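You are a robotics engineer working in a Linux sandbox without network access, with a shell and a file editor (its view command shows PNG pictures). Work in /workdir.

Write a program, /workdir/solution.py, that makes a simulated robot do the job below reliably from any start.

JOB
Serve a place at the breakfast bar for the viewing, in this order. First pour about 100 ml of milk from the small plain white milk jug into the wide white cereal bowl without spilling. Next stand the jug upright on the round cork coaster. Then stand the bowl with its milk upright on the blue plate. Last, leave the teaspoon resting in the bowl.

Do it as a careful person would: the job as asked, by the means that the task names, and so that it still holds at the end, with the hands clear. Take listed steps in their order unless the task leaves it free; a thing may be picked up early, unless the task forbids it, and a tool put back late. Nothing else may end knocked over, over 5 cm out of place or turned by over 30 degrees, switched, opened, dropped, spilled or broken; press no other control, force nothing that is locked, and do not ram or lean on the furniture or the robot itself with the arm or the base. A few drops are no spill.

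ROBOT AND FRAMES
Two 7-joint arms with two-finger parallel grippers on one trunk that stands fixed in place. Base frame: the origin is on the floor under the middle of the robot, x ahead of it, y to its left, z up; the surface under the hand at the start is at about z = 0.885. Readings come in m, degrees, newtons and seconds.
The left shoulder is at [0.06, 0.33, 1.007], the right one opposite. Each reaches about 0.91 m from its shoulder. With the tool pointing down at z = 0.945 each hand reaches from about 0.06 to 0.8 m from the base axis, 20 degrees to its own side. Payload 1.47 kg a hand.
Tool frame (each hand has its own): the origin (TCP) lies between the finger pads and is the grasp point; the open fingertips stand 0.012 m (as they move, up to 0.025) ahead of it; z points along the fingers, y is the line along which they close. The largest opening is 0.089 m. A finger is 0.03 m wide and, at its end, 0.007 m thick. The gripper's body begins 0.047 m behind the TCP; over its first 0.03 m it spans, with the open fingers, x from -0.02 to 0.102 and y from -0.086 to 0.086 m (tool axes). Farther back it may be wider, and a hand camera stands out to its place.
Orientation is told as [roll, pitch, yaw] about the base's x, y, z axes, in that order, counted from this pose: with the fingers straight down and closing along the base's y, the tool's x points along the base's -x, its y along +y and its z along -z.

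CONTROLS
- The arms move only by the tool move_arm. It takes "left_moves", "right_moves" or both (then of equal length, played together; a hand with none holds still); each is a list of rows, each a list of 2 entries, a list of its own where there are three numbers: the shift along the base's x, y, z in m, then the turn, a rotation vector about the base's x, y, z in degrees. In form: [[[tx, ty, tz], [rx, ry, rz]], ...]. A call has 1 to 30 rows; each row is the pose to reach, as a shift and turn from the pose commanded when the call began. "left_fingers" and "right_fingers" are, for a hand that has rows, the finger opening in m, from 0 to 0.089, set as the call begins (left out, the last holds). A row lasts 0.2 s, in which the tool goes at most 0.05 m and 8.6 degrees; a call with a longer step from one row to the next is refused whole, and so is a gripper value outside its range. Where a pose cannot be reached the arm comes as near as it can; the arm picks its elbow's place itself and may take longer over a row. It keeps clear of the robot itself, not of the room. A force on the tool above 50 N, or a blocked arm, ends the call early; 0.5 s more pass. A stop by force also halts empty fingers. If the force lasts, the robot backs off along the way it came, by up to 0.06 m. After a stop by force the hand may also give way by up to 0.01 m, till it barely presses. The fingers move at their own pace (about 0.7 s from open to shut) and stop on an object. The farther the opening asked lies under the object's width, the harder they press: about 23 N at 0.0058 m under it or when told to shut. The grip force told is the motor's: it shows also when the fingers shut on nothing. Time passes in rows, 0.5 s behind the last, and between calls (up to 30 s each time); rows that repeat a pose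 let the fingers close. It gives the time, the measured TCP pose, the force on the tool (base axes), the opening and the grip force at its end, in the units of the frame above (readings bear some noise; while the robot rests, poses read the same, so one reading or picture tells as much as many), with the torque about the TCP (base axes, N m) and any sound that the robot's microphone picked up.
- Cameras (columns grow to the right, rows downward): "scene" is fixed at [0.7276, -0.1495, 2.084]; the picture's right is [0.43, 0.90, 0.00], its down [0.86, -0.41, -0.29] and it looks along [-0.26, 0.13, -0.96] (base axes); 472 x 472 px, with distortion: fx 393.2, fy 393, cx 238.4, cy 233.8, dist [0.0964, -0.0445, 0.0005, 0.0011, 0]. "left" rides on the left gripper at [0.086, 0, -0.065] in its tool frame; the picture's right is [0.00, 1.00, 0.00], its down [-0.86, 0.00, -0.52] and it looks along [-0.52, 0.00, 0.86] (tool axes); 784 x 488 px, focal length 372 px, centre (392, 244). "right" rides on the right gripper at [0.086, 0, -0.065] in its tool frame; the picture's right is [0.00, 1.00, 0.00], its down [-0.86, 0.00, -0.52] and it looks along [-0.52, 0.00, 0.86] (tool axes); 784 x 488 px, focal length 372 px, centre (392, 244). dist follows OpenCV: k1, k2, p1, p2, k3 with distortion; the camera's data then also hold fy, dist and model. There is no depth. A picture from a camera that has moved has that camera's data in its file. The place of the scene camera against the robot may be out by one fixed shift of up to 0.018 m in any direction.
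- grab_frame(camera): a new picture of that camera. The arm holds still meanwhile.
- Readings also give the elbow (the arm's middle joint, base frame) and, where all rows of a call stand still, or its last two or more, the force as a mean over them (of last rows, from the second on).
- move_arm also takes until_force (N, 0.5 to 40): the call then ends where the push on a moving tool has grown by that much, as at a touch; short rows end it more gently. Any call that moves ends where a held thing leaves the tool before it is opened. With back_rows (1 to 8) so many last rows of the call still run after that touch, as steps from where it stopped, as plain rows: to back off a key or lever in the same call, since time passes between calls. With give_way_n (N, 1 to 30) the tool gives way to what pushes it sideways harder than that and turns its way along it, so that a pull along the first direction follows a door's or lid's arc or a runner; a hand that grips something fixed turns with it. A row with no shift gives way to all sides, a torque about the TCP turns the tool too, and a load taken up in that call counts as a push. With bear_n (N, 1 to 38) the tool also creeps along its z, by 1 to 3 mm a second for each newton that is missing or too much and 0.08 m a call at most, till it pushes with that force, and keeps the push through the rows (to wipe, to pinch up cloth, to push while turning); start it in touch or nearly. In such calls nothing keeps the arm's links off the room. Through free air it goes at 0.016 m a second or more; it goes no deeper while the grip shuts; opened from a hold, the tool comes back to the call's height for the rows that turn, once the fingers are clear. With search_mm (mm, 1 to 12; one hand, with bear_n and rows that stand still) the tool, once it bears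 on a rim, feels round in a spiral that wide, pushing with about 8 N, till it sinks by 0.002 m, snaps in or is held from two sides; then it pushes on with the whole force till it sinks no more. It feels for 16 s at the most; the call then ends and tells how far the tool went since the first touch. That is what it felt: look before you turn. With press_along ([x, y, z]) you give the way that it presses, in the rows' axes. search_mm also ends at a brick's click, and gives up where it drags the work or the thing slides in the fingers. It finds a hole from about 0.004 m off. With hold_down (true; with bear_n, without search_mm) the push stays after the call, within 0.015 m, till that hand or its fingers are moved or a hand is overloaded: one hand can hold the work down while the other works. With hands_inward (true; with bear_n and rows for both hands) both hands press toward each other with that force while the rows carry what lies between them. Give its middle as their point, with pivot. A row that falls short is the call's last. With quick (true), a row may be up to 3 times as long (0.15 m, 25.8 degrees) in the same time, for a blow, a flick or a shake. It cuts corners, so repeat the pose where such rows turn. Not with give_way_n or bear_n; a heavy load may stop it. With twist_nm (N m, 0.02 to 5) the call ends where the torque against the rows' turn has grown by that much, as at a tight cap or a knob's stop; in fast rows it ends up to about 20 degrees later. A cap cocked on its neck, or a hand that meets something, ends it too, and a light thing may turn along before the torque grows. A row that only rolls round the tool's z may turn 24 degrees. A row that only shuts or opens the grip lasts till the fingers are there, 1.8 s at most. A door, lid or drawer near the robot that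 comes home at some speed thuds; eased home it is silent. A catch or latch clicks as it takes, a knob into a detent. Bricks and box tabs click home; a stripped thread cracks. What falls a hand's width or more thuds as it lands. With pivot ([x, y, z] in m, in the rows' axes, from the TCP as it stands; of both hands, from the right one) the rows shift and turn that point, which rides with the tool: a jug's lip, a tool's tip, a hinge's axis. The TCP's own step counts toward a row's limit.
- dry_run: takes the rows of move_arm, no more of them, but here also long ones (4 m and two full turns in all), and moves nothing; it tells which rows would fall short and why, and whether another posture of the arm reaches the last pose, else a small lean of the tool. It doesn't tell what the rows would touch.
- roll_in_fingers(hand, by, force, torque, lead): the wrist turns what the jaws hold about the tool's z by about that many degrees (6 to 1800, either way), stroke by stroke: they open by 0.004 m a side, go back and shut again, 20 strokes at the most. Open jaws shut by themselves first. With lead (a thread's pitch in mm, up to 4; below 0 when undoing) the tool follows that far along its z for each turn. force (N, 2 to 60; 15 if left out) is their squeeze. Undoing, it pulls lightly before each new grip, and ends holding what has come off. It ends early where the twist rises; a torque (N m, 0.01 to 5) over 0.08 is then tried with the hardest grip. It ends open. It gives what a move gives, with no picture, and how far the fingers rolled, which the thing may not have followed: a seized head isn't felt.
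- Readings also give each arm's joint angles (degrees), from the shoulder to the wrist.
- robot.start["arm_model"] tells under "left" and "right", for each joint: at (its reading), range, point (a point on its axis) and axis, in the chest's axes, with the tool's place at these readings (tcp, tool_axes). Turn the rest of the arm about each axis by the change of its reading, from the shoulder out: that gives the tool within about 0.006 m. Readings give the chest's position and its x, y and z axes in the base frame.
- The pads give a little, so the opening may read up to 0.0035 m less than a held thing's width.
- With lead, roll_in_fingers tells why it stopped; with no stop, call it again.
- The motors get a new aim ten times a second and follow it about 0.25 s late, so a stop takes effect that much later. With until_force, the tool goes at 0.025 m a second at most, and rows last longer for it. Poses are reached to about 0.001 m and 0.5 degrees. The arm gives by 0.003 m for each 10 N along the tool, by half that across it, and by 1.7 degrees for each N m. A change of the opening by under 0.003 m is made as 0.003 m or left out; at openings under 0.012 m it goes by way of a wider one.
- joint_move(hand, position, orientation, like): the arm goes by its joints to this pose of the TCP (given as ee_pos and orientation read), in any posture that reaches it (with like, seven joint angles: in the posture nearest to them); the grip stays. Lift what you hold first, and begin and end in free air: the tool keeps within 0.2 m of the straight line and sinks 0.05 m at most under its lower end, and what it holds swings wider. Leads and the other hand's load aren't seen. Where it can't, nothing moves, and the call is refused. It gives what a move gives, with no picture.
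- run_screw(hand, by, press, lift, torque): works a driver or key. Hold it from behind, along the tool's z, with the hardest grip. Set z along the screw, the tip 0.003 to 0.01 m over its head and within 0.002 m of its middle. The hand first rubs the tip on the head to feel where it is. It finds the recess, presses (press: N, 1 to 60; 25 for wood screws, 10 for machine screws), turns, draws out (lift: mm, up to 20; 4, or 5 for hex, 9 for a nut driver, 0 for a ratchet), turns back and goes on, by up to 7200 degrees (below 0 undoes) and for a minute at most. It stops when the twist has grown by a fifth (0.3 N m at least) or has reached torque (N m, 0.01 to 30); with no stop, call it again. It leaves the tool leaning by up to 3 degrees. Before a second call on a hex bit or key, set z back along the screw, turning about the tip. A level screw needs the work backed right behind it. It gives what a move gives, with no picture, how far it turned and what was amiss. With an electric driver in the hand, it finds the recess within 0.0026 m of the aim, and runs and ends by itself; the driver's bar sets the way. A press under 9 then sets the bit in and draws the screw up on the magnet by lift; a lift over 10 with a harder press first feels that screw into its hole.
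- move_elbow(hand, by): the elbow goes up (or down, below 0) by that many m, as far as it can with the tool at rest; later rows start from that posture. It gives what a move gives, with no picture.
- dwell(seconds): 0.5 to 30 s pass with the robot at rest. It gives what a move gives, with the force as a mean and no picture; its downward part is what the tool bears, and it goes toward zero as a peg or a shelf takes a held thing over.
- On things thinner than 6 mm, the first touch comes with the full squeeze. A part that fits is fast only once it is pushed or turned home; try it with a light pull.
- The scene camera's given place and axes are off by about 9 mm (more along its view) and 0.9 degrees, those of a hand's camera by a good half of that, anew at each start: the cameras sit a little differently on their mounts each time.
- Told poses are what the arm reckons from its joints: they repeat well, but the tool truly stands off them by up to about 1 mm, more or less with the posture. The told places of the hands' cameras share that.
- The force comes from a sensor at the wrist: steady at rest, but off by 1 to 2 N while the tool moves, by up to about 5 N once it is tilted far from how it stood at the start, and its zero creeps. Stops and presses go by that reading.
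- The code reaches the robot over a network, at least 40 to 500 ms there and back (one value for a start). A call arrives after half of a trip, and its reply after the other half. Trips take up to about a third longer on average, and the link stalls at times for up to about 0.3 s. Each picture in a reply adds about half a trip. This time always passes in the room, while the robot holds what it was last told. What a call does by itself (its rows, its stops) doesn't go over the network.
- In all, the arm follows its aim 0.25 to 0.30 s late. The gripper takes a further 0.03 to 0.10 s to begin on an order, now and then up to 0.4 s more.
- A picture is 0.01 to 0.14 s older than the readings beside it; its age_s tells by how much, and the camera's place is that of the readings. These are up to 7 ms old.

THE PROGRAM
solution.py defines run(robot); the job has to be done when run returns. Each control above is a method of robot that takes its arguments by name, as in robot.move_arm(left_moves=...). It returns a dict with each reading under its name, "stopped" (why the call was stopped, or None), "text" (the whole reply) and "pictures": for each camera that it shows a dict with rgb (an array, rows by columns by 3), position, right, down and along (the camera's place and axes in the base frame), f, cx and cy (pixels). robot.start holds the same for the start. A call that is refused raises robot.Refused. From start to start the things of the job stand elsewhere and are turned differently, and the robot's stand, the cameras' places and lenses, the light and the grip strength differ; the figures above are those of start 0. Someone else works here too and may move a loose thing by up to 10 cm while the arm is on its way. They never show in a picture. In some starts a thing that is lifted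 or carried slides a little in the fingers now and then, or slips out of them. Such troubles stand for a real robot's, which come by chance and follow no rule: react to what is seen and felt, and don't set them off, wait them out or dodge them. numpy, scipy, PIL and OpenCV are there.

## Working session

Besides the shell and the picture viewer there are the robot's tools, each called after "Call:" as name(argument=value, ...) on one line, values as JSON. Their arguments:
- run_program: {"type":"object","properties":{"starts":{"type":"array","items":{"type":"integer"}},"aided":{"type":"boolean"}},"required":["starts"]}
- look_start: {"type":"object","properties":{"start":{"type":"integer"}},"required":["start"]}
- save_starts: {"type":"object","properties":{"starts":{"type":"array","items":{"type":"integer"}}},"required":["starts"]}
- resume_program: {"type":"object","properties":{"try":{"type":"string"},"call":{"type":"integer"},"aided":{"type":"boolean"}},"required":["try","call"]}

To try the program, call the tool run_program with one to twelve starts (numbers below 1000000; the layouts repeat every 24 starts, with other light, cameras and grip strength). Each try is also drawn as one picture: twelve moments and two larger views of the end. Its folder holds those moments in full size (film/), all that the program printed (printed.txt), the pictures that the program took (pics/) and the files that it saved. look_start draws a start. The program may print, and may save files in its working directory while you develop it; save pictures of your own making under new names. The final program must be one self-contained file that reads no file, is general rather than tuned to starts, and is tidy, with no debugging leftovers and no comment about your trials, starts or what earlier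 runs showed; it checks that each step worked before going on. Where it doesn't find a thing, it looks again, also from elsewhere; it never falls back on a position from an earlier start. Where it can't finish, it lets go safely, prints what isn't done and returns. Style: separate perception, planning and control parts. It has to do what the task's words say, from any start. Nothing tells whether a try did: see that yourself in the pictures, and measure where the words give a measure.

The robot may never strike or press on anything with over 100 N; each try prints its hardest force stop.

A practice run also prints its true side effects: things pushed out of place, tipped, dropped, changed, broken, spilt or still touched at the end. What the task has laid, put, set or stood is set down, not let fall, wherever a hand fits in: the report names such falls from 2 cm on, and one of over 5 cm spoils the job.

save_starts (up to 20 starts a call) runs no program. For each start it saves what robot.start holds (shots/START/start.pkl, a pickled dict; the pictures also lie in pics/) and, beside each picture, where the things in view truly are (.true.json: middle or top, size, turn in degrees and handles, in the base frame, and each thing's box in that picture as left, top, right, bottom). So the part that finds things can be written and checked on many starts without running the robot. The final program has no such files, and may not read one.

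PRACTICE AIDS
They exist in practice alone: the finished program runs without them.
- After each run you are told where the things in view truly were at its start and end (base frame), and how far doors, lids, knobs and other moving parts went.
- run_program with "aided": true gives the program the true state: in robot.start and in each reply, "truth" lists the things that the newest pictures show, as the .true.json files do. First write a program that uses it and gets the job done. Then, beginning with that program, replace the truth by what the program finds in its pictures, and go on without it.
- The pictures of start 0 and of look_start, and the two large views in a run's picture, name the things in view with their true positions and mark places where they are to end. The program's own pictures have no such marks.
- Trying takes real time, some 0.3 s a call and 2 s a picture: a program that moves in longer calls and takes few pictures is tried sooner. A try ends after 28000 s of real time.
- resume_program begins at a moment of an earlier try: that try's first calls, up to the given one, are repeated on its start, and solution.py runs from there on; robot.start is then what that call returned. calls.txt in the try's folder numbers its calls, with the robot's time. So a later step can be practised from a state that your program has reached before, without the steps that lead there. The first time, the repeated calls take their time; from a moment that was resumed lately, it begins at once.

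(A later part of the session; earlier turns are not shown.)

```bash
cd /workdir/dev; ls; cat build.sh; wc -l p*.py w_dev.py; cat p0_head.py p1_view.py
```

```text
build.sh
core.py
ex1.py
ex2.py
ex3.py
ex4.py
exlib.py
fingerfit.py
kin.py
model9.py
mos.py
p0_head.py
p1_view.py
p2_find.py
p3_plan.py
p4_plan.py
p5_control.py
p6_job.py
t_chain.py
t_grips.py
t_hand.py
t_milk0.py
t_milk1.py
t_pl.py
t_plan.py
t_scene.py
util.py
w_dev.py
#!/bin/bash
# build.sh truth|dev|weigh|final
cd /workdir/dev
cat p0_head.py p1_view.py p2_find.py p3_plan.py p4_plan.py p5_control.py p6_job.py > core.py
if [ "$1" = final ]; then cp core.py ../solution.py; else
 { cat core.py; echo; echo "USE_TRUTH = $([ $1 = truth ] && echo True || echo False)"; echo "WEIGH = $([ $1 = dev ] && echo False || echo True)"; cat w_dev.py; } > ../solution.py; fi
python3 -c "import sys; sys.dont_write_bytecode=True; sys.path.insert(0,'/workdir'); import solution" && wc -l ../solution.py
  191 p0_head.py
  181 p1_view.py
  149 p2_find.py
   98 p3_plan.py
  251 p4_plan.py
  120 p5_control.py
  358 p6_job.py
  137 w_dev.py
 1485 total
"""Serve a place at the breakfast bar.

Pour 100 ml of milk from the jug into the bowl, stand the jug on the coaster,
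stand the bowl on the blue plate and leave the teaspoon resting in the bowl.

Parts: geometry, shapes, perception, planning, control, the job.
Lengths are in metres, angles in degrees; a pose is a 4 x 4 matrix.
"""
from collections import namedtuple

import cv2
import numpy as np
from scipy.spatial.transform import Rotation

# =============================================================================
# Geometry
# =============================================================================

TOOL_DOWN = np.diag([-1.0, 1.0, -1.0])  # tool axes at orientation [0, 0, 0]
inv = np.linalg.inv


def pose_of(position=(0, 0, 0), axes=None):
    pose = np.eye(4)
    pose[:3, 3] = position
    if axes is not None:
        pose[:3, :3] = axes
    return pose


def shift(x=0.0, y=0.0, z=0.0):
    return pose_of((x, y, z))


def turn(axis, angle):
    return pose_of(axes=Rotation.from_euler(axis, angle, degrees=True).as_matrix())


def about_z(angles):
    return Rotation.from_rotvec(np.outer(angles, (0, 0, 1)), degrees=True)


def standing(xy, height, heading=0.0):
    """Pose of an upright thing whose foot is at this place."""
    return shift(xy[0], xy[1], height) @ turn("z", heading)


def aimed(heading, pitch):
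    """Tool pointing along a heading and pitched down, its camera on top."""
    return turn("z", heading) @ turn("y", pitch) @ pose_of(axes=[[0, 0, 1], [0, -1, 0], [1, 0, 0]])


def moved(pose, points):
    """Points (n, 3) carried by one pose or by a stack of poses."""
    return points @ np.swapaxes(pose[..., :3, :3], -1, -2) + pose[..., None, :3, 3]


def wrapped(angle):
    return (angle + 180.0) % 360.0 - 180.0


def bearing(vector):
    return np.degrees(np.arctan2(vector[..., 1], vector[..., 0]))


def heading_of(pose):
    return bearing(pose[..., :3, 0])


def tilt_of(pose):
    return np.degrees(np.arccos(np.clip(pose[2, 2], -1, 1)))


def apart(a, b):
    """Level distance between two poses."""
    return np.linalg.norm(a[:2, 3] - b[:2, 3])


def turned_by(a, b):
    return np.degrees(Rotation.from_matrix(a[:3, :3] @ b[:3, :3].T).magnitude())


def ring(radius, height, count):
    angle = np.linspace(-np.pi, np.pi, count, endpoint=False)
    return np.c_[radius * np.cos(angle), radius * np.sin(angle), np.full(count, height)]


def box(xs, ys, zs):
    return np.array([(x, y, z) for x in xs for y in ys for z in zs], float)


# =============================================================================
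# Shapes
#
# A thing's frame has its origin in the middle of its foot, with z up.  The
# jug's x points to its spout, the spoon's x from its handle to its head.
# =============================================================================

BAR = 0.885  # height of the bar top

JUG_HEIGHT, JUG_RIM, JUG_WALL, JUG_SPOUT = 0.1, 0.0297, 0.0029, 0.008
JUG_HANDLE = np.array([(-0.033, 0.088), (-0.039, 0.0905), (-0.045, 0.091), (-0.053, 0.0895),
                       (-0.060, 0.086), (-0.066, 0.080), (-0.0705, 0.070)])  # its back: x, z
JUG_HANDLE_WIDTH = 0.0115
JUG_TILTS = (20, 30, 40, 50, 60, 70, 75, 80, 90, 95)
JUG_HOLDS = (210, 195, 174, 141, 93, 44, 25, 10, 0, -20)  # ml that stay in it at these tilts
BOWL_LEVELS = (0.008, 0.011, 0.017, 0.023, 0.028, 0.036, 0.05)
BOWL_RADII = (0.029, 0.0345, 0.0415, 0.047, 0.051, 0.0565, 0.064)  # inside, at these levels
BOWL_HEIGHT, BOWL_RIM, BOWL_WALL = 0.068, 0.0742, 0.002
COASTER_HEIGHT, COASTER_RIM = 0.006, 0.05
PLATE_HEIGHT, PLATE_RIM, PLATE_WELL = 0.0225, 0.0922, 0.013  # it lies on a larger plate
MAT_RIM = 0.17  # the place mat under the plates
SPOON_HEIGHT = 0.008

# An edge to look for: points on it, its direction there, and the sign of the
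# change in brightness from its left to its right (0 where that isn't known).
Outline = namedtuple("Outline", "points tangents signs")


def outline(points, sign, closed=False):
    points = np.asarray(points, float)
    step = np.roll(points, -1, 0) - np.roll(points, 1, 0) if closed else np.gradient(points, axis=0)
    tangents = step / np.linalg.norm(step, axis=1, keepdims=True)
    return Outline(points, tangents, np.full(len(points), sign))


def joined(*outlines):
    return Outline(*(np.concatenate(parts) for parts in zip(*outlines)))


def jug_rim(inset, count=72):
    angle = np.linspace(-180, 180, count, endpoint=False)
    radius = JUG_RIM - inset + JUG_SPOUT * np.exp(-np.abs(angle / 20.0) ** 1.6)
    return ring(radius, JUG_HEIGHT, count)


def jug_outline():
    along = np.linspace(0.5, len(JUG_HANDLE) - 1, 16)
    x, z = (np.interp(along, np.arange(len(JUG_HANDLE)), JUG_HANDLE[:, i]) for i in (0, 1))
    sides = [outline(np.c_[x, np.full(len(x), side * JUG_HANDLE_WIDTH / 2), z - 0.002], 0)
             for side in (-1, 1)]
    return joined(outline(jug_rim(JUG_WALL), 1, True), outline(jug_rim(0.0), 0, True), *sides)


def finger_outline():
    """Edges of the fully open fingers as the hand's camera sees them, in the tool frame."""
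    edges = FINGER_EDGES
    parts = []
    for start, end in np.array(edges):
        points = np.linspace(start, end, 12)
        parts += [outline(points, 1), outline(points * (1, -1, 1), -1)]
    return joined(*parts)


FINGER_EDGES = [[[0.0106, 0.0444, 0.0108], [-0.0118, 0.0445, 0.0108]], [[-0.0155, 0.045, 0.007], [-0.0156, 0.045, -0.0125]], [[0.0146, 0.0503, 0.0108], [0.0145, 0.0473, 0.0108]], [[0.0145, 0.0518, 0.0011], [0.0145, 0.0517, 0.0089]], [[0.0146, 0.053, -0.0165], [0.0146, 0.053, -0.0074]]]
JUG_OUTLINE = jug_outline()
BOWL_OUTLINE = outline(ring(BOWL_RIM - BOWL_WALL / 2, BOWL_HEIGHT, 120), 0, True)
COASTER_OUTLINE = outline(ring(COASTER_RIM, COASTER_HEIGHT, 72), -1, True)
PLATE_OUTLINE = outline(ring(PLATE_RIM, PLATE_HEIGHT, 120), 1, True)
FINGER_OUTLINE = finger_outline()

# The things as upright posts, each x, radius and top in the thing's frame.
POSTS = {"jug": [(0.003, 0.038, JUG_HEIGHT), (-0.05, 0.022, 0.091)],
         "bowl": [(0, BOWL_RIM, BOWL_HEIGHT)],
         "coaster": [(0, COASTER_RIM, COASTER_HEIGHT)],
         "plate": [(0, 0.125, 0.028), (0, MAT_RIM, 0.003)],
         "spoon": [(x, 0.025, 0.014) for x in (-0.047, 0, 0.047)]}
LOAD_RADIUS = 0.075  # nothing that is carried is wider

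# The gripper's body and its camera as balls, each x, y, z and radius in the tool frame.
HAND_BALLS = np.array([(0, 0.06, -0.065, 0.028), (0, -0.06, -0.065, 0.028), (0, 0, -0.085, 0.04),
                       (0.095, 0, -0.085, 0.025), (-0.045, 0, -0.1, 0.022),
                       (0, 0, -0.15, 0.045), (0, 0, -0.22, 0.05)])
ARM_RADIUS = 0.06
MAST = (-0.09, 0.0, 0.04, 2.0)  # x, y, radius, top
OWN_COLUMN, PARKED_ARM = (0.07, 1.09), (0.11, 1.45)  # radius and top about a shoulder


# Points whose hull covers a thing.
HULLS = {"jug": np.r_[jug_rim(-0.002, 36), ring(0.036, 0.038, 24), ring(0.027, 0, 24)],
         "bowl": np.r_[ring(0.077, BOWL_HEIGHT, 36), ring(0.068, 0.038, 36), ring(0.045, 0.008, 24)],
         "spoon": box((-0.075, 0.07), (-0.008, 0.008), (0, 0.014))}


def finger_hulls(gap):
    """Points whose hulls cover the two fingers, in the tool frame."""
    tip = np.interp(gap, (0, 0.057, 0.089), (0.025, 0.022, 0.012))
    finger = np.r_[box((-0.016, 0.016), (gap / 2, gap / 2 + 0.009), (tip,)),
                   box((-0.017, 0.017), (gap / 2, gap / 2 + 0.016), (tip - 0.025,)),
                   box((-0.019, 0.019), (gap / 2, gap / 2 + 0.035), (tip - 0.055,))]
    return finger, finger * (1, -1, 1)


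# =============================================================================
# Perception
# =============================================================================

Sighting = namedtuple("Sighting", "pose score")


class View:
    """A picture together with the place of the camera that took it."""

    def __init__(self, picture, correction=np.eye(4)):
        told = pose_of(picture["position"],
                       np.c_[picture["right"], picture["down"], picture["along"]])
        self.camera = told @ correction
        self.focal = np.array([picture["f"], picture.get("fy", picture["f"])])
        self.centre = np.array([picture["cx"], picture["cy"]]) - 0.5
        self.distortion = picture.get("dist")
        rgb = cv2.GaussianBlur(picture["rgb"].astype(np.float32), (0, 0), 0.8)
        grey = rgb.mean(axis=2)
        white = np.median(rgb[grey >= np.percentile(grey, 60)], axis=0)
        logs = np.log(rgb / white.astype(np.float32) + 0.05)
        self.light = logs.mean(axis=2)  # log of the brightness: near 0 on the bar
        self.warmth = logs[..., 0] - logs[..., 2]  # red against blue: near 0 on white
        self.clear = np.ones(grey.shape, np.uint8)  # 0 where something hides the bar

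    def pixels(self, points):
        local = (points - self.camera[:3, 3]) @ self.camera[:3, :3]
        flat = np.clip(local[..., :2] / np.maximum(local[..., 2:], 1e-3), -3, 3)
        if self.distortion is not None:
            k1, k2, p1, p2, k3 = self.distortion
            x, y = flat[..., 0], flat[..., 1]
            r = np.minimum(x * x + y * y, 1.5)
            gain = 1 + k1 * r + k2 * r ** 2 + k3 * r ** 3
            flat = np.stack([x * gain + 2 * p1 * x * y + p2 * (r + 2 * x * x),
                             y * gain + p1 * (r + 2 * y * y) + 2 * p2 * x * y], -1)
        return flat * self.focal + self.centre

    def hide(self, points, margin=6):
        """Leave out of every search what the hull of these points covers."""
        hull = cv2.convexHull(np.round(self.pixels(points)).astype(np.int32))
        cv2.fillConvexPoly(self.clear, hull, 0)
        cv2.polylines(self.clear, [hull], True, 0, 2 * margin)

    def sample(self, image, pixels):
        pixels = pixels.astype(np.float32)
        return cv2.remap(image, pixels[..., 0], pixels[..., 1], cv2.INTER_LINEAR,
                         borderMode=cv2.BORDER_REPLICATE)

    def shows(self, pixels):
        pixels = pixels.astype(np.float32)
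        return cv2.remap(self.clear, pixels[..., 0], pixels[..., 1], cv2.INTER_NEAREST) > 0

    def grain(self, point):
        """Length that one pixel covers at a point."""
        return max((point - self.camera[:3, 3]) @ self.camera[:3, 2], 0.05) / self.focal[0]


class Plan:
    """A view redrawn from above on a level plane: rows run along y, columns along x."""

    def __init__(self, view, centre, half, height, cell):
        steps = np.arange(-round(half / cell), round(half / cell) + 1) * cell
        self.xy = np.stack(np.meshgrid(steps + centre[0], steps + centre[1]), -1)
        self.cell = cell
        pixels = view.pixels(np.dstack([self.xy, np.full(self.xy.shape[:2], height)]))
        blur = 0.5 * cell / view.grain(np.array([centre[0], centre[1], height]))
        self.light, self.warmth = (
            view.sample(cv2.GaussianBlur(image, (0, 0), blur) if blur > 0.7 else image, pixels)
            for image in (view.light, view.warmth))
        self.seen = view.shows(pixels).astype(np.float32)

    def offsets(self, reach):
        steps = np.arange(-round(reach / self.cell), round(reach / self.cell) + 1) * self.cell
        return np.meshgrid(steps, steps)

    def mean_under(self, image, kernel, least=0.35):
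        """Mean of the image under a kernel at each place; NaN where too little is seen."""
        kernel = kernel.astype(np.float32) / kernel.sum()
        share = correlate(self.seen, kernel)
        total = correlate(image * self.seen, kernel)
        return np.where(share > least, total / np.maximum(share, 1e-3), np.nan)

    def band(self, inner, outer):
        distance = np.hypot(*self.offsets(outer))
        return (distance >= inner) & (distance <= outer)

    def roundness(self, image, radius, sign=0):
        """How well edges, faint or strong, lie along a circle about each place.

        With a sign, only edges count where the image rises (1) or falls (-1) outward.
        """
        gx, gy = (cv2.Sobel(image, cv2.CV_32F, *d) / 8 for d in ((1, 0), (0, 1)))
        size = np.sqrt(gx * gx + gy * gy + 0.008 ** 2)
        gx, gy = gx * self.seen / size, gy * self.seen / size
        x, y = self.offsets(radius + 3 * self.cell)
        kernel = np.exp(-0.5 * ((np.hypot(x, y) - radius) / (0.8 * self.cell)) ** 2)
        kernel /= kernel.sum()
        angle = np.arctan2(y, x)
        if sign:
            gx, gy = sign * gx, sign * gy
        else:
            gx, gy, angle = gx * gx - gy * gy, 2 * gx * gy, 2 * angle
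        total = correlate(gx, kernel * np.cos(angle)) + correlate(gy, kernel * np.sin(angle))
        return total / np.maximum(correlate(self.seen, kernel), 0.6)

    def peaks(self, score, count, spacing):
        """Places of the highest scores, as (row, column)."""
        score = np.nan_to_num(score, nan=-np.inf)
        found = []
        while len(found) < count and score.max() > -np.inf:
            index = np.unravel_index(score.argmax(), score.shape)
            found.append(index)
            score = np.where(np.linalg.norm(self.xy - self.xy[index], axis=2) < spacing,
                             -np.inf, score)
        return found


def correlate(image, kernel):
    return cv2.filter2D(image.astype(np.float32), -1, kernel.astype(np.float32),
                        borderType=cv2.BORDER_CONSTANT)


def edge_profiles(view, image, shape, pose, offsets):
    """Slope of the image across each point of an outline, at offsets in pixels."""
    at = view.pixels(moved(pose, shape.points))
    along = view.pixels(moved(pose, shape.points + 1e-4 * shape.tangents)) - at
    along /= np.linalg.norm(along, axis=-1, keepdims=True) + 1e-12
    across = np.stack([-along[..., 1], along[..., 0]], -1)
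    probes = (at[..., None, :] + offsets[:, None] * across[..., None, :]).reshape(
        -1, len(shape.points) * len(offsets), 2)
    a, b = (np.repeat(v.reshape(-1, len(shape.points), 2), len(offsets), 1) for v in (along, across))
    slope = sum(view.sample(image, probes + s * a + 0.75 * b) - view.sample(image, probes + s * a - 0.75 * b)
                for s in (-1.5, 0.0, 1.5)) / 4.5
    slope = slope.reshape(at.shape[:-1] + (len(offsets),))
    signs = shape.signs[:, None]
    slope = np.where(signs == 0, np.abs(slope), slope * signs)
    return slope, view.shows(probes).reshape(slope.shape), at, across


def edge_score(view, image, shape, poses):
    """Share of an outline, at each of many poses, that lies on edges."""
    slope, seen = edge_profiles(view, image, shape, poses, np.zeros(1))[:2]
    support = slope / np.sqrt(slope ** 2 + 0.01 ** 2) * seen
    return support.sum(axis=(-1, -2)) / np.maximum(seen.sum(axis=(-1, -2)), 0.6 * len(shape.points))


def nudged(pose, step):
    return pose @ pose_of(step[:3], Rotation.from_rotvec(step[3:], degrees=True).as_matrix())


def fit_outline(view, image, shape, pose, play, spans):
    """Pull an outline onto the edges of an image.

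    play tells how far the pose may be off, along and about its own axes; spans
    are the distances in pixels over which each round looks for edges.  The
    score is the share of the visible outline that ends on a clear edge.
    """
    play = np.asarray(play, float)
    state = np.zeros(6)  # in units of play
    for span in spans:
        offsets = np.linspace(-span, span, 4 * int(np.ceil(span)) + 1)
        now = nudged(pose, state * play)
        slope, seen, at, across = edge_profiles(view, image, shape, now, offsets)
        best = (slope * seen * np.exp(-0.5 * (offsets / span) ** 2))[:, 1:-1].argmax(axis=1) + 1
        rows = np.arange(len(best))
        low, top, high = (slope[rows, best + i] for i in (-1, 0, 1))
        bend = np.minimum(low - 2 * top + high, -1e-6)
        miss = offsets[best] + np.clip((low - high) / (2 * bend), -1, 1) * (offsets[1] - offsets[0])
        trust = np.clip(top / 0.012, 0, 1) ** 2 * seen[rows, best]
        rates = np.stack([((view.pixels(moved(nudged(pose, (state + 1e-3 * unit) * play), shape.points))
                            - at) * across).sum(axis=1) / 1e-3 for unit in np.eye(6)], 1)
        step = np.zeros(6)
        for scale in (span, span / 2, span / 3, span / 3):
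            weight = trust / (1 + ((miss - rates @ step) / scale) ** 2) ** 2
            step = np.linalg.solve(rates.T * weight @ rates + np.eye(6), rates.T * weight @ miss - state)
        state += step
    visible = seen[:, len(offsets) // 2]
    hits = trust * (np.abs(miss - rates @ step) < 0.6 * span)
    return Sighting(nudged(pose, state * play), hits.sum() / max(visible.sum(), 0.35 * len(visible)))
```

```bash
cd /workdir/dev; cat p2_find.py
```

```text
def calibrate_camera(view, tool):
    """How the hand's camera truly sits, from where its open fingers show."""
    local = inv(view.camera) @ tool
    shape = FINGER_OUTLINE._replace(points=moved(local, FINGER_OUTLINE.points),
                                    tangents=FINGER_OUTLINE.tangents @ local[:3, :3].T)
    side, depth = np.linspace(-0.011, 0.011, 23), np.linspace(-0.02, 0.02, 17)
    poses = view.camera @ np.array([shift(*step) for step in box(side, side, depth)])
    soft = cv2.GaussianBlur(view.light, (0, 0), 2.5) * 0.1
    start = poses[edge_score(view, soft, shape, poses).argmax()]
    fit = fit_outline(view, view.light, shape, start, [0.004] * 3 + [0.3] * 3, (8, 5, 3, 2, 2))
    return Sighting(inv(fit.pose) @ view.camera, fit.score)


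def find_disc(view, centre, half, shape, tinted):
    """A round thing that differs in colour from what lies about it, or None."""
    radius, height, sign = np.hypot(*shape.points[0, :2]), BAR + shape.points[0, 2], shape.signs[0]
    plan = Plan(view, centre, half + radius, height, 0.002)
    score = (plan.roundness(plan.warmth, radius, sign)
             * plan.mean_under(tinted(plan.warmth), plan.band(0, radius - 0.003), 0.2) ** 2)
    for index in plan.peaks(score, 1, radius):
        pose = standing(plan.xy[index], BAR)
        span = max(2.0, 0.004 / view.grain(pose[:3, 3]))
        fit = fit_outline(view, view.warmth, shape, pose, [0.005, 0.005, 0, 0, 0, 0], (span, max(2.0, span / 2)))
        if score[index] > 0.15 and fit.score > 0.6:
            return Sighting(fit.pose, score[index])
    return None


def find_coaster(view, centre, half):
    return find_disc(view, centre, half, COASTER_OUTLINE, lambda warmth: warmth > 0.35)


def find_plate(view, centre, half):
    return find_disc(view, centre, half, PLATE_OUTLINE, lambda warmth: warmth < -0.03)


def whiteness(plan, inner, outer):
    """Share of a ring about each place that is light and without colour."""
    white = (plan.light > -0.75) & (np.abs(plan.warmth - 0.05) < 0.22)
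    return plan.mean_under(white, plan.band(inner, outer), 0.2)


def find_bowls(view, centre, half, foot=BAR, count=1):
    """The likeliest places of the bowl, best first."""
    grain = view.grain(np.array([centre[0], centre[1], foot + BOWL_HEIGHT]))
    plan = Plan(view, centre, half + BOWL_RIM, foot + BOWL_HEIGHT, np.clip(1.5 * grain, 0.0015, 0.003))
    score = plan.roundness(plan.light, BOWL_RIM - BOWL_WALL) * whiteness(plan, 0, BOWL_RIM - 0.005) ** 3
    found = []
    for index in plan.peaks(score, count + 2, 0.02):
        pose = standing(plan.xy[index], foot)
        span = max(2.0, 0.004 / grain)
        fit = fit_outline(view, view.light, BOWL_OUTLINE, pose, [0.005, 0.005, 0, 0, 0, 0],
                          (span, max(2.0, 0.002 / grain)))
        found.append(Sighting(fit.pose, fit.score * score[index]))
    return sorted(found, key=lambda s: -s.score)[:count]


def find_jugs(view, centre, half, foot=BAR, count=1):
    """The likeliest poses of the jug, best first."""
    grain = view.grain(np.array([centre[0], centre[1], foot + JUG_HEIGHT]))
    plan = Plan(view, centre, half + JUG_RIM, foot + JUG_HEIGHT, np.clip(1.5 * grain, 0.001, 0.002))
    score = plan.roundness(plan.light, JUG_RIM - JUG_WALL / 2) * whiteness(plan, 0, JUG_RIM) ** 2
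    near = np.array([-1, 0, 1]) * plan.cell
    trials = np.array([standing(xy, 0, heading) for xy in box(near, near, [0])
                       for heading in range(0, 360, 6)])
    found = []
    for index in plan.peaks(score, 2 * count + 4, 0.008):
        poses = standing(plan.xy[index], foot) @ trials
        pose = poses[edge_score(view, view.light, JUG_OUTLINE, poses).argmax()]
        fit = fit_outline(view, view.light, JUG_OUTLINE, pose, [0.003, 0.003, 0, 0, 0, 5],
                          (max(1.5, 0.002 / grain), 1.5))
        found.append(Sighting(fit.pose, edge_score(view, view.light, JUG_OUTLINE, fit.pose[None])[0]))
    return sorted(found, key=lambda s: -s.score)[:count]


def spoon_distance(x, y):
    """Distance from the spoon's shape as seen from above; 0 within it."""
    head = (np.hypot((x - 0.046) / 0.023, y / 0.0145) - 1) * 0.0145
    stem = np.hypot(np.maximum(np.abs(x + 0.022) - 0.044, 0), y) - np.interp(x, (-0.06, 0.015), (0.004, 0.002))
    return np.maximum(np.minimum(head, stem), 0), head < 0


def find_spoons(view, centre, half, foot=BAR, count=1):
    """The likeliest poses of the spoon, best first."""
    grain = view.grain(np.array([centre[0], centre[1], foot]))
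    plan = Plan(view, centre, half + 0.07, foot + SPOON_HEIGHT, 0.002)
    grey = np.clip(plan.light * 80 + 220, 0, 255).astype(np.uint8)
    odd = np.abs(grey.astype(np.float32) - cv2.medianBlur(grey, 31)) / 80
    odd = np.clip(odd / 0.35, 0, 1)
    x, y = plan.offsets(0.088)
    blur = max(0.003, 1.5 * grain)
    best, best_heading = np.full(odd.shape, -1.0), np.zeros(odd.shape)

    def match(heading):
        c, s = np.cos(np.radians(heading)), np.sin(np.radians(heading))
        distance, head = spoon_distance(c * x + s * y, c * y - s * x)
        stem = plan.mean_under(odd, (distance == 0) & ~head, 0.5)
        around = plan.mean_under(odd, (distance > blur) & (distance < blur + 0.01), 0.5)
        return np.nan_to_num(np.sqrt(np.maximum(stem * plan.mean_under(odd, head, 0.5), 0)) - 1.5 * around, nan=-1)

    for heading in range(0, 360, 5):
        score = match(heading)
        best_heading[score > best] = heading
        best = np.maximum(best, score)
    return [Sighting(standing(plan.xy[index], foot, best_heading[index]), best[index])
            for index in plan.peaks(best, count, 0.05)]


def milk_in(view, bowl):
    """Millilitres in the bowl, from how far up its wall the milk's edge lies."""
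    levels = np.arange(0.0115, 0.046, 0.00025)
    radii = np.interp(levels, BOWL_LEVELS, BOWL_RADII)
    near = np.linspace(-0.003, 0.003, 9)
    discs = np.array([shift(z=level) @ np.diag([radius, radius, 1, 1]) for level, radius in zip(levels, radii)])
    cream = cv2.GaussianBlur(view.warmth + 0.3 * view.light, (0, 0), 1.0) * 0.5
    scores = np.max([edge_score(view, cream, outline(ring(1, 0, 90), -1, True), bowl @ shift(*step) @ discs)
                     for step in box(near, near, [0])], axis=0)
    milk_in.last = (scores.max(), radii[scores.argmax()])
    if scores.max() < 0.4:
        return 0.0
    below = np.linspace(BOWL_LEVELS[0], levels[scores.argmax()], 50)
    return 1e6 * np.pi * np.mean(np.interp(below, BOWL_LEVELS, BOWL_RADII) ** 2) * (below[-1] - below[0])


def refit_grip(view, name, tool, grip):
    return grip


def shows_spoon_in(view, bowl):
    return True


def map_bar(views, poses):
    return np.zeros((0, 4)), box(np.arange(.2, 1, .02), np.arange(-.6, .8, .02), [0])[:, :2]


FINDERS = {"jug": None, "bowl": None, "coaster": None, "plate": None, "spoon": None}


def find_all(views):
    """The best pose that any of the views gives for each of the job's things."""
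    found = {}
    for name, find in FINDERS.items():
        sightings = [find(view, (0.6, 0.15), 0.72, BAR) for view in views]
        if any(sightings):
            found[name] = max(filter(None, sightings), key=lambda s: s.score).pose
    return found
```

```bash
cd /workdir/dev; cat p3_plan.py p4_plan.py
```

```text
# =============================================================================
# Planning
# =============================================================================

REGRASP = 3.0  # cost of setting a thing down and taking it anew
LIFT = 0.025  # how far a load is kept above what it passes over
FAR_LOOK, NEAR_LOOK = 0.13, 0.06  # distances, along the tool, of the looks before a grasp

# A way to hold a thing: the tool's pose in the thing's frame, how much it is
# disliked, and whether the jug can be poured from with it.
Hold = namedtuple("Hold", "hand grip cost pours")
# What a thing is taken for: series of poses to choose one from, what each costs,
# and those that it should be able to reach afterwards in the same hold.
Aim = namedtuple("Aim", "goals costs pouring afterwards")
Handling = namedtuple("Handling", "hold goal stopover")


class Chain:
    """Kinematics of one arm, for stacks of poses."""

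    READY = np.radians([0, 0, 0, 90, 0, 90, 0])  # elbow up, tool down, camera outward

    def __init__(self, start, hand):
        model = start["arm_model"][hand]
        chest = pose_of(start["chest position"], np.transpose(start["chest axes"]))
        axes = np.array(model["axis"]) @ chest[:3, :3].T
        self.axes = axes / np.linalg.norm(axes, axis=1, keepdims=True)
        self.points = moved(chest, np.array(model["point"]))
        self.shoulder = self.points[0]
        self.zero, self.limits = np.radians(model["at"]), np.radians(model["range"]).T
        self.tool = chest @ pose_of(
            model["tcp"], Rotation.from_matrix(np.transpose(model["tool_axes"])).as_matrix())
        self.twists = np.zeros((7, 4, 4))
        self.twists[:, :3, :3] = np.cross(np.eye(3), self.axes[:, None])
        self.twists[:, :3, 3] = np.cross(self.points, self.axes)

    def forward(self, joints):
        """Tool poses, and a point on each joint's axis and that axis."""
        frame = np.tile(np.eye(4), (len(joints), 1, 1))
        points, axes = [], []
        for angle, twist, point, axis in zip((joints - self.zero).T[..., None, None],
                                             self.twists, self.points, self.axes):
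            points.append(frame[:, :3, :3] @ point + frame[:, :3, 3])
            axes.append(frame[:, :3, :3] @ axis)
            frame = frame @ (np.eye(4) + np.sin(angle) * twist + (1 - np.cos(angle)) * (twist @ twist))
        return frame @ self.tool, np.stack(points, 1), np.stack(axes, 1)

    def solve(self, poses, joints, rounds):
        """Joint angles brought nearer to the poses, and how far off they were last."""
        for _ in range(rounds):
            tool, points, axes = self.forward(joints)
            spin = np.cross(tool[:, :3, :3], poses[:, :3, :3], axis=1).sum(axis=2) / 2
            error = np.c_[poses[:, :3, 3] - tool[:, :3, 3], 0.3 * spin]
            rates = np.concatenate([np.cross(axes, tool[:, None, :3, 3] - points), 0.3 * axes], 2)
            damped = np.swapaxes(rates, 1, 2) @ rates + 2e-4 * np.eye(6)
            step = (rates @ np.linalg.solve(damped, error[..., None]))[..., 0]
            step *= 0.4 / np.maximum(np.abs(step).max(axis=1, keepdims=True), 0.4)
            joints = np.clip(joints + step, *self.limits)
        return joints, np.linalg.norm(error, axis=1)

    def coordinates(self, poses):
        """Poses as radius, bearing and height about the shoulder, then twist and lean.

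        Along a straight line in these the arm swings round its shoulder, and a
        thing that is held upright at both ends stays upright.
        """
        offset = poses[:, :3, 3] - self.shoulder
        rotation = Rotation.from_matrix(poses[:, :3, :3] @ aimed(0, 90)[:3, :3].T)
        quaternion = rotation.as_quat()
        heading = 2 * bearing(quaternion[:, [3, 2]])
        lean = (about_z(-heading) * rotation).as_rotvec(degrees=True)
        return np.c_[np.hypot(*offset[:, :2].T), bearing(offset), offset[:, 2],
                     wrapped(heading - bearing(offset)), lean[:, :2]]

    def poses_at(self, coordinates):
        radius, around, height, twist = coordinates[:, :4].T
        lean = Rotation.from_rotvec(np.c_[coordinates[:, 4:], 0 * radius], degrees=True)
        poses = np.tile(np.eye(4), (len(radius), 1, 1))
        poses[:, :3, :3] = (about_z(around + twist) * lean).as_matrix() @ aimed(0, 90)[:3, :3]
        poses[:, :3, 3] = self.shoulder + about_z(around).apply(np.c_[radius, 0 * radius, height])
        return poses

    def arc(self, start, goal):
        """The way from one pose to another, as a function of shares from 0 to 1."""
        first, last = self.coordinates(np.array([start, goal]))
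        return lambda shares: self.poses_at(first + np.outer(shares, last - first))

    def postures(self, poses):
        """Joint angles in which the arm comes to each pose from its ready posture."""
        last = self.coordinates(poses)
        joints = np.tile(self.READY, (len(poses), 1))
        joints[:, 0] = np.radians(last[:, 1]) * self.axes[0, 2]
        first = self.coordinates(self.forward(joints)[0])
        for share in np.linspace(0, 1, 9)[1:]:
            joints, _ = self.solve(self.poses_at(first + share * (last - first)), joints, 2)
        return self.solve(poses, joints, 6)


def ramp(value, easy, hard):
    """0 where a value is easy, rising to 1 where it is hard, and on beyond that."""
    return np.maximum((value - easy) / (hard - easy), 0)


def clearance(balls, radii, posts):
    """Least distance of balls (n, k, 3) from upright posts, given as x, y, radius, top."""
    least = np.full(len(balls), np.inf)
    for x, y, radius, top in posts:
        level = np.maximum(np.hypot(balls[..., 0] - x, balls[..., 1] - y) - radius, 0)
        least = np.minimum(least, (np.hypot(level, np.maximum(balls[..., 2] - top, 0)) - radii).min(axis=1))
    return least


def roof(places, radius, posts):
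    """Height of the highest post within a radius of each place."""
    near = np.linalg.norm(places[..., None, :2] - posts[:, :2], axis=-1) < posts[:, 2] + radius
    return np.where(near, posts[:, 3], BAR).max(axis=-1, initial=BAR)


class Layout:
    """What is known of the bar: the job's things, other things, and where it is bare."""

    def __init__(self, poses, clutter, bare):
        self.poses, self.clutter, self.bare = poses, clutter, bare

    def posts(self, without):
        return np.array([(*moved(pose, np.array([[x, 0, 0]]))[0, :2], radius, pose[2, 3] + top)
                         for name, pose in self.poses.items() if name != without
                         for x, radius, top in POSTS[name]])

    def all_posts(self, without):
        return np.r_[self.posts(without), self.clutter]

    def free_places(self, name):
        """Bare places for a thing, among the job's things and so surely on the bar."""
        corners = np.array([pose[:2, 3] for pose in self.poses.values()], np.float32)
        hull = cv2.convexHull(corners)
        among = np.array([cv2.pointPolygonTest(hull, tuple(place), False) >= 0 for place in self.bare], bool)
        return self.bare[among & (roof(self.bare, LOAD_RADIUS + 0.01, self.all_posts(name)) <= BAR)]


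class Planner:
    """Chooses arms, grips and ways."""

    def __init__(self, chains):
        self.chains = chains
        self.shunned = []  # hands and tool poses that turned out to be out of reach

    def strain(self, hand, poses, posts=(), clutter=()):
        """How awkward each tool pose is for an arm; infinite where it can't be taken."""
        chain, shape, poses = self.chains[hand], poses.shape[:-2], poses.reshape(-1, 4, 4)
        joints, miss = chain.postures(poses)
        points = chain.forward(joints)[1]
        elbow, wrist = points[:, 3], points[:, 4]
        spare = np.degrees(np.minimum(joints - chain.limits[0], chain.limits[1] - joints)).min(axis=1)
        balls = np.concatenate([moved(poses, HAND_BALLS[:, :3]),
                                np.stack([wrist, 0.7 * wrist + 0.3 * elbow, elbow], 1)], 1)
        radii = np.r_[HAND_BALLS[:, 3], [ARM_RADIUS] * 3]
        robot = [MAST] + [(*other.shoulder[:2], *(OWN_COLUMN if other is chain else PARKED_ARM))
                          for other in self.chains.values()]
        needs = np.array([ramp(spare, 30, 4),
                          ramp(np.linalg.norm(wrist - chain.shoulder, axis=1), 0.58, 0.647),
                          ramp(clearance(balls, radii, robot), 0.06, 0.005),
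                          ramp(clearance(balls, radii, [(0, 0, 2, BAR), *posts]), 0.03, 0.003)])
        cost = 2.5 * (needs ** 3).sum(axis=0) + ramp(clearance(balls, radii, clutter), 0.02, -0.01) ** 2
        cost += ((joints - chain.READY)[:, [2, 4, 6]] ** 2).sum(axis=1) / 10
        for other, pose in self.shunned:
            cost += 10 * (other == hand) * (np.linalg.norm(poses - pose, axis=(1, 2)) < 0.5)
        return np.where((miss < 0.002) & (needs.max(axis=0) < 1), cost, np.inf).reshape(shape)

    def hold_costs(self, holds, poses, layout, name, tool_steps=(np.eye(4),)):
        """Cost of each hold (columns) for each series of poses of the thing (rows)."""
        costs = np.empty((len(poses), len(holds)))
        for hand in self.chains:
            columns = [i for i, hold in enumerate(holds) if hold.hand == hand]
            if columns:
                grips = np.array([holds[i].grip for i in columns])[:, None] @ np.array(tool_steps)
                strain = self.strain(hand, poses[:, :, None, None] @ grips, layout.posts(name), layout.clutter)
                costs[:, columns] = strain.max(axis=(1, 3))
        return costs

    def handling(self, kind, layout, aim, held=None):
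        """The hold to take a thing with, and either its goal or where to set it down for a new hold."""
        holds = [Hold(hand, *grip) for hand in self.chains for grip in kind.grips] + ([held] if held else [])
        extra = np.array([hold.cost for hold in holds])
        goal_costs = self.hold_costs(holds, aim.goals, layout, kind.name) + aim.costs[:, None]
        goal_costs[:, [aim.pouring and not hold.pours for hold in holds]] = np.inf
        direct = goal_costs.min(axis=0)
        if aim.afterwards is not None:
            direct = direct + np.minimum(self.hold_costs(holds, aim.afterwards, layout, kind.name).min(axis=0),
                                         2 * REGRASP)
        pose = layout.poses[kind.name]
        if held:
            first = np.r_[np.full(len(holds) - 1, np.inf), 0]
        else:
            first = extra + self.hold_costs(holds, np.array([[pose, shift(z=LIFT) @ pose]]), layout, kind.name,
                                            (np.eye(4), shift(z=-FAR_LOOK)))[0]
        best = (first + direct).argmin()
        plan = Handling(holds[best], goal_costs[:, best].argmin(), None)
        cost = (first + direct)[best]
        places = spread(layout.free_places(kind.name), 8)
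        if cost > first.min() + direct.min() + REGRASP and len(places):
            stops = np.array([standing(place, BAR, heading) for place in places for heading in range(0, 360, 15)])
            stop_costs = self.hold_costs(holds, stops[:, None], layout, kind.name)
            to_go = direct
            for _ in range(2):
                onward = (stop_costs + extra + to_go)[:, :2 * len(kind.grips)].min(axis=1)
                via = stop_costs + onward[:, None] + REGRASP
                to_go = np.minimum(direct, via.min(axis=0))
            stop, best = np.unravel_index((first + via).argmin(), via.shape)
            if first[best] + via[stop, best] < cost:
                plan, cost = Handling(holds[best], None, stops[stop]), first[best] + via[stop, best]
        self.cost = cost
        return plan if np.isfinite(cost) else None

    def raised(self, hand, pose, height):
        """A tool pose lifted to a height, and drawn toward the shoulder as far as that needs."""
        chain = self.chains[hand]
        pulls = np.array([0, 0.015, 0.03, 0.06, 0.1, 0.15, 0.2, -0.05, -0.1])
        coordinates = np.repeat(chain.coordinates(pose[None]), len(pulls), 0)
        coordinates[:, 0] -= pulls
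        coordinates[:, 2] += max(height - pose[2, 3], 0)
        poses = chain.poses_at(coordinates)
        return poses[(self.strain(hand, poses) + 20 * np.abs(pulls)).argmin()]

    def carrying_height(self, hold, start, goal, posts):
        """Lowest height of the tool at which hand and load pass over all on their way."""
        way = self.chains[hold.hand].arc(start, goal)(np.linspace(0, 1, 40))
        foot = (way @ inv(hold.grip))[:, :3, 3]
        balls = moved(way, HAND_BALLS[:, :3])
        for_load = roof(foot, LOAD_RADIUS + 0.015, posts) + LIFT - foot[:, 2]
        for_hand = (roof(balls, ARM_RADIUS, posts) + HAND_BALLS[:, 3] + 0.01 - balls[..., 2]).max(axis=1)
        return (way[:, 2, 3] + np.maximum(for_load, for_hand)).max()

    def vantage(self, hold, goal, behind):
        """Pose of a load from which the hand's camera sees past it to a goal."""
        back = -(goal @ hold.grip)[:2, 2]
        return shift(*(behind * back / np.linalg.norm(back)), 0.055) @ goal

    def resting_place(self, name, layout, hold, tool):
        """The easiest pose in which a load can be stood on the bare bar, or None."""
        now = tool @ inv(hold.grip)
        poses = np.array([standing(place, BAR, heading_of(now) + change)
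                          for place in spread(layout.free_places(name), 30) for change in (0, 45, -45, 90, -90)])
        if not len(poses):
            return None
        costs = self.hold_costs([hold], poses[:, None], layout, name)[:, 0] + np.linalg.norm(poses - now, axis=(1, 2))
        return poses[costs.argmin()] if np.isfinite(costs.min()) else None


def is_near(pose, other):
    return apart(pose, other) < 0.015 and abs(wrapped(heading_of(pose) - heading_of(other))) < 12


def parking_pose(chain):
    side = np.sign(chain.shoulder[1])
    return shift(*chain.shoulder + (0.02, 0.35 * side, 0.24)) @ aimed(90 * side, 80)


def survey_poses(chain, side_step):
    """Poses from which a hand looks down on the far and on the near part of its half of the bar."""
    side = np.sign(chain.shoulder[1])
    return [shift(0.6, 0.18 * side + side_step / 2, BAR + 0.43) @ aimed(0, 54),
            shift(0.32, 0.3 * side + side_step, BAR + 0.44) @ aimed(0, 69)]


def spread(places, count):
    """A few of the places, far from each other."""
    if len(places) <= count:
        return places
    chosen = [places[np.linalg.norm(places - places.mean(axis=0), axis=1).argmin()]]
    while len(chosen) < count:
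        chosen.append(places[np.linalg.norm(places[:, None] - chosen, axis=2).min(axis=1).argmax()])
    return np.array(chosen)


def jug_grips():
    """Across the neck, from the handle's or the spout's side; flatter grips reach farther.

    To be tipped the jug must not swing between the pads, so they have to bear on its
    rim and on its shoulder, where it is as wide again.  For fetching, a grip may be
    higher, which lets the fingers pass over a handle that points more to the side.
    """
    grips = []
    for pitch, back, height, flat, firm_skew in ((43, 0.005, 0.0897, 0.0, 30), (33, 0.0094, 0.0887, 0.8, 15),
                                                 (20, 0.009, 0.099, 1.8, -1)):
        for skew in (0, 15, -15, 30, -30, 45, -45):
            firm = abs(skew) <= firm_skew
            grip = (shift(-back, 0, height) if firm else shift(-0.009, 0, 0.099)) @ aimed(0, pitch)
            cost = flat + (skew / 30) ** 2 * (0.5 + (abs(skew) > 30))
            grips += [(turn("z", skew) @ grip, cost, firm), (turn("z", skew + 180) @ grip, cost, False)]
    return grips


def bowl_grips():
    """A pinch on the rim, along the wall."""
    return [(turn("z", side) @ shift(0.067, 0, 0.063) @ turn("y", 20) @ aimed(facing, 90), 0.0, False)
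            for side in range(0, 360, 15) for facing in (-90, 90)]


def spoon_grips():
    """Across the handle from above, leaning where the reach needs it."""
    grips = []
    for facing, along, across in box((180, 0), (0, -15, 15, -30, 30), (0, -14, 14, -26, 26)):
        tool = turn("y", along) @ turn("x", across) @ aimed(facing, 90)
        lowest = np.abs(tool[2, :2]) @ (0.015, 0.022)  # from the fingertips' middle to their corner
        cost = (along / 25) ** 2 + (across / 14) ** 2 + 0.5 * (facing == 0)
        grips.append((shift(-0.02, 0, lowest) @ tool @ shift(z=-0.0245), cost, False))
    return grips


def pouring(bowl, heading, tilt):
    """Pose of the jug with its lip over the bowl, as low as its belly allows."""
    lip = BOWL_HEIGHT + np.interp(tilt, (0, 30, 55, 90), (0.125, 0.09, 0.047, 0.04))
    return (standing(bowl[:2, 3], bowl[2, 3] + lip, heading) @ shift(-0.02)
            @ turn("y", tilt) @ shift(-0.036, 0, -JUG_HEIGHT))


def standing_goals(base, height, slack):
    """Poses on the middle of a base and, at a cost, a little off it."""
    offsets = np.r_[[[0, 0, 0]], ring(slack, 0, 6)] if slack else np.zeros((1, 3))
    goals = np.array([standing(base[:2, 3] + offset[:2], base[2, 3] + height, heading)
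                      for offset in offsets for heading in range(0, 360, 15)])
    return np.stack([goals, shift(z=LIFT) @ goals], 1), np.repeat(2.0 * offsets.any(axis=1), 24)


def aim_to_pour(layout):
    goals = np.array([[pouring(layout.poses["bowl"], heading, tilt) for tilt in (0, 30, 60, 90)]
                      for heading in range(0, 360, 15)])
    afterwards = standing_goals(layout.poses["coaster"], COASTER_HEIGHT, 0)[0]
    return Aim(goals, np.zeros(len(goals)), True, afterwards)


def aim_at_coaster(layout):
    return Aim(*standing_goals(layout.poses["coaster"], COASTER_HEIGHT, 0.015), False, None)


def aim_at_plate(layout):
    return Aim(*standing_goals(layout.poses["plate"], PLATE_WELL, 0), False, None)


def aim_into_bowl(layout):
    """The spoon with its head on the bowl's floor and its handle just over the rim; and level above that."""
    bowl = layout.poses["bowl"]
    heads = np.array([standing(bowl[:2, 3], bowl[2, 3], heading) for heading in range(0, 360, 15)])
    resting = heads @ shift(0, 0, 0.016) @ turn("y", 38) @ shift(-0.046)
    above = heads @ shift(-0.03, 0, BOWL_HEIGHT + 0.05)
    return Aim(np.stack([resting, above], 1), np.zeros(len(heads)), False, None)
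```

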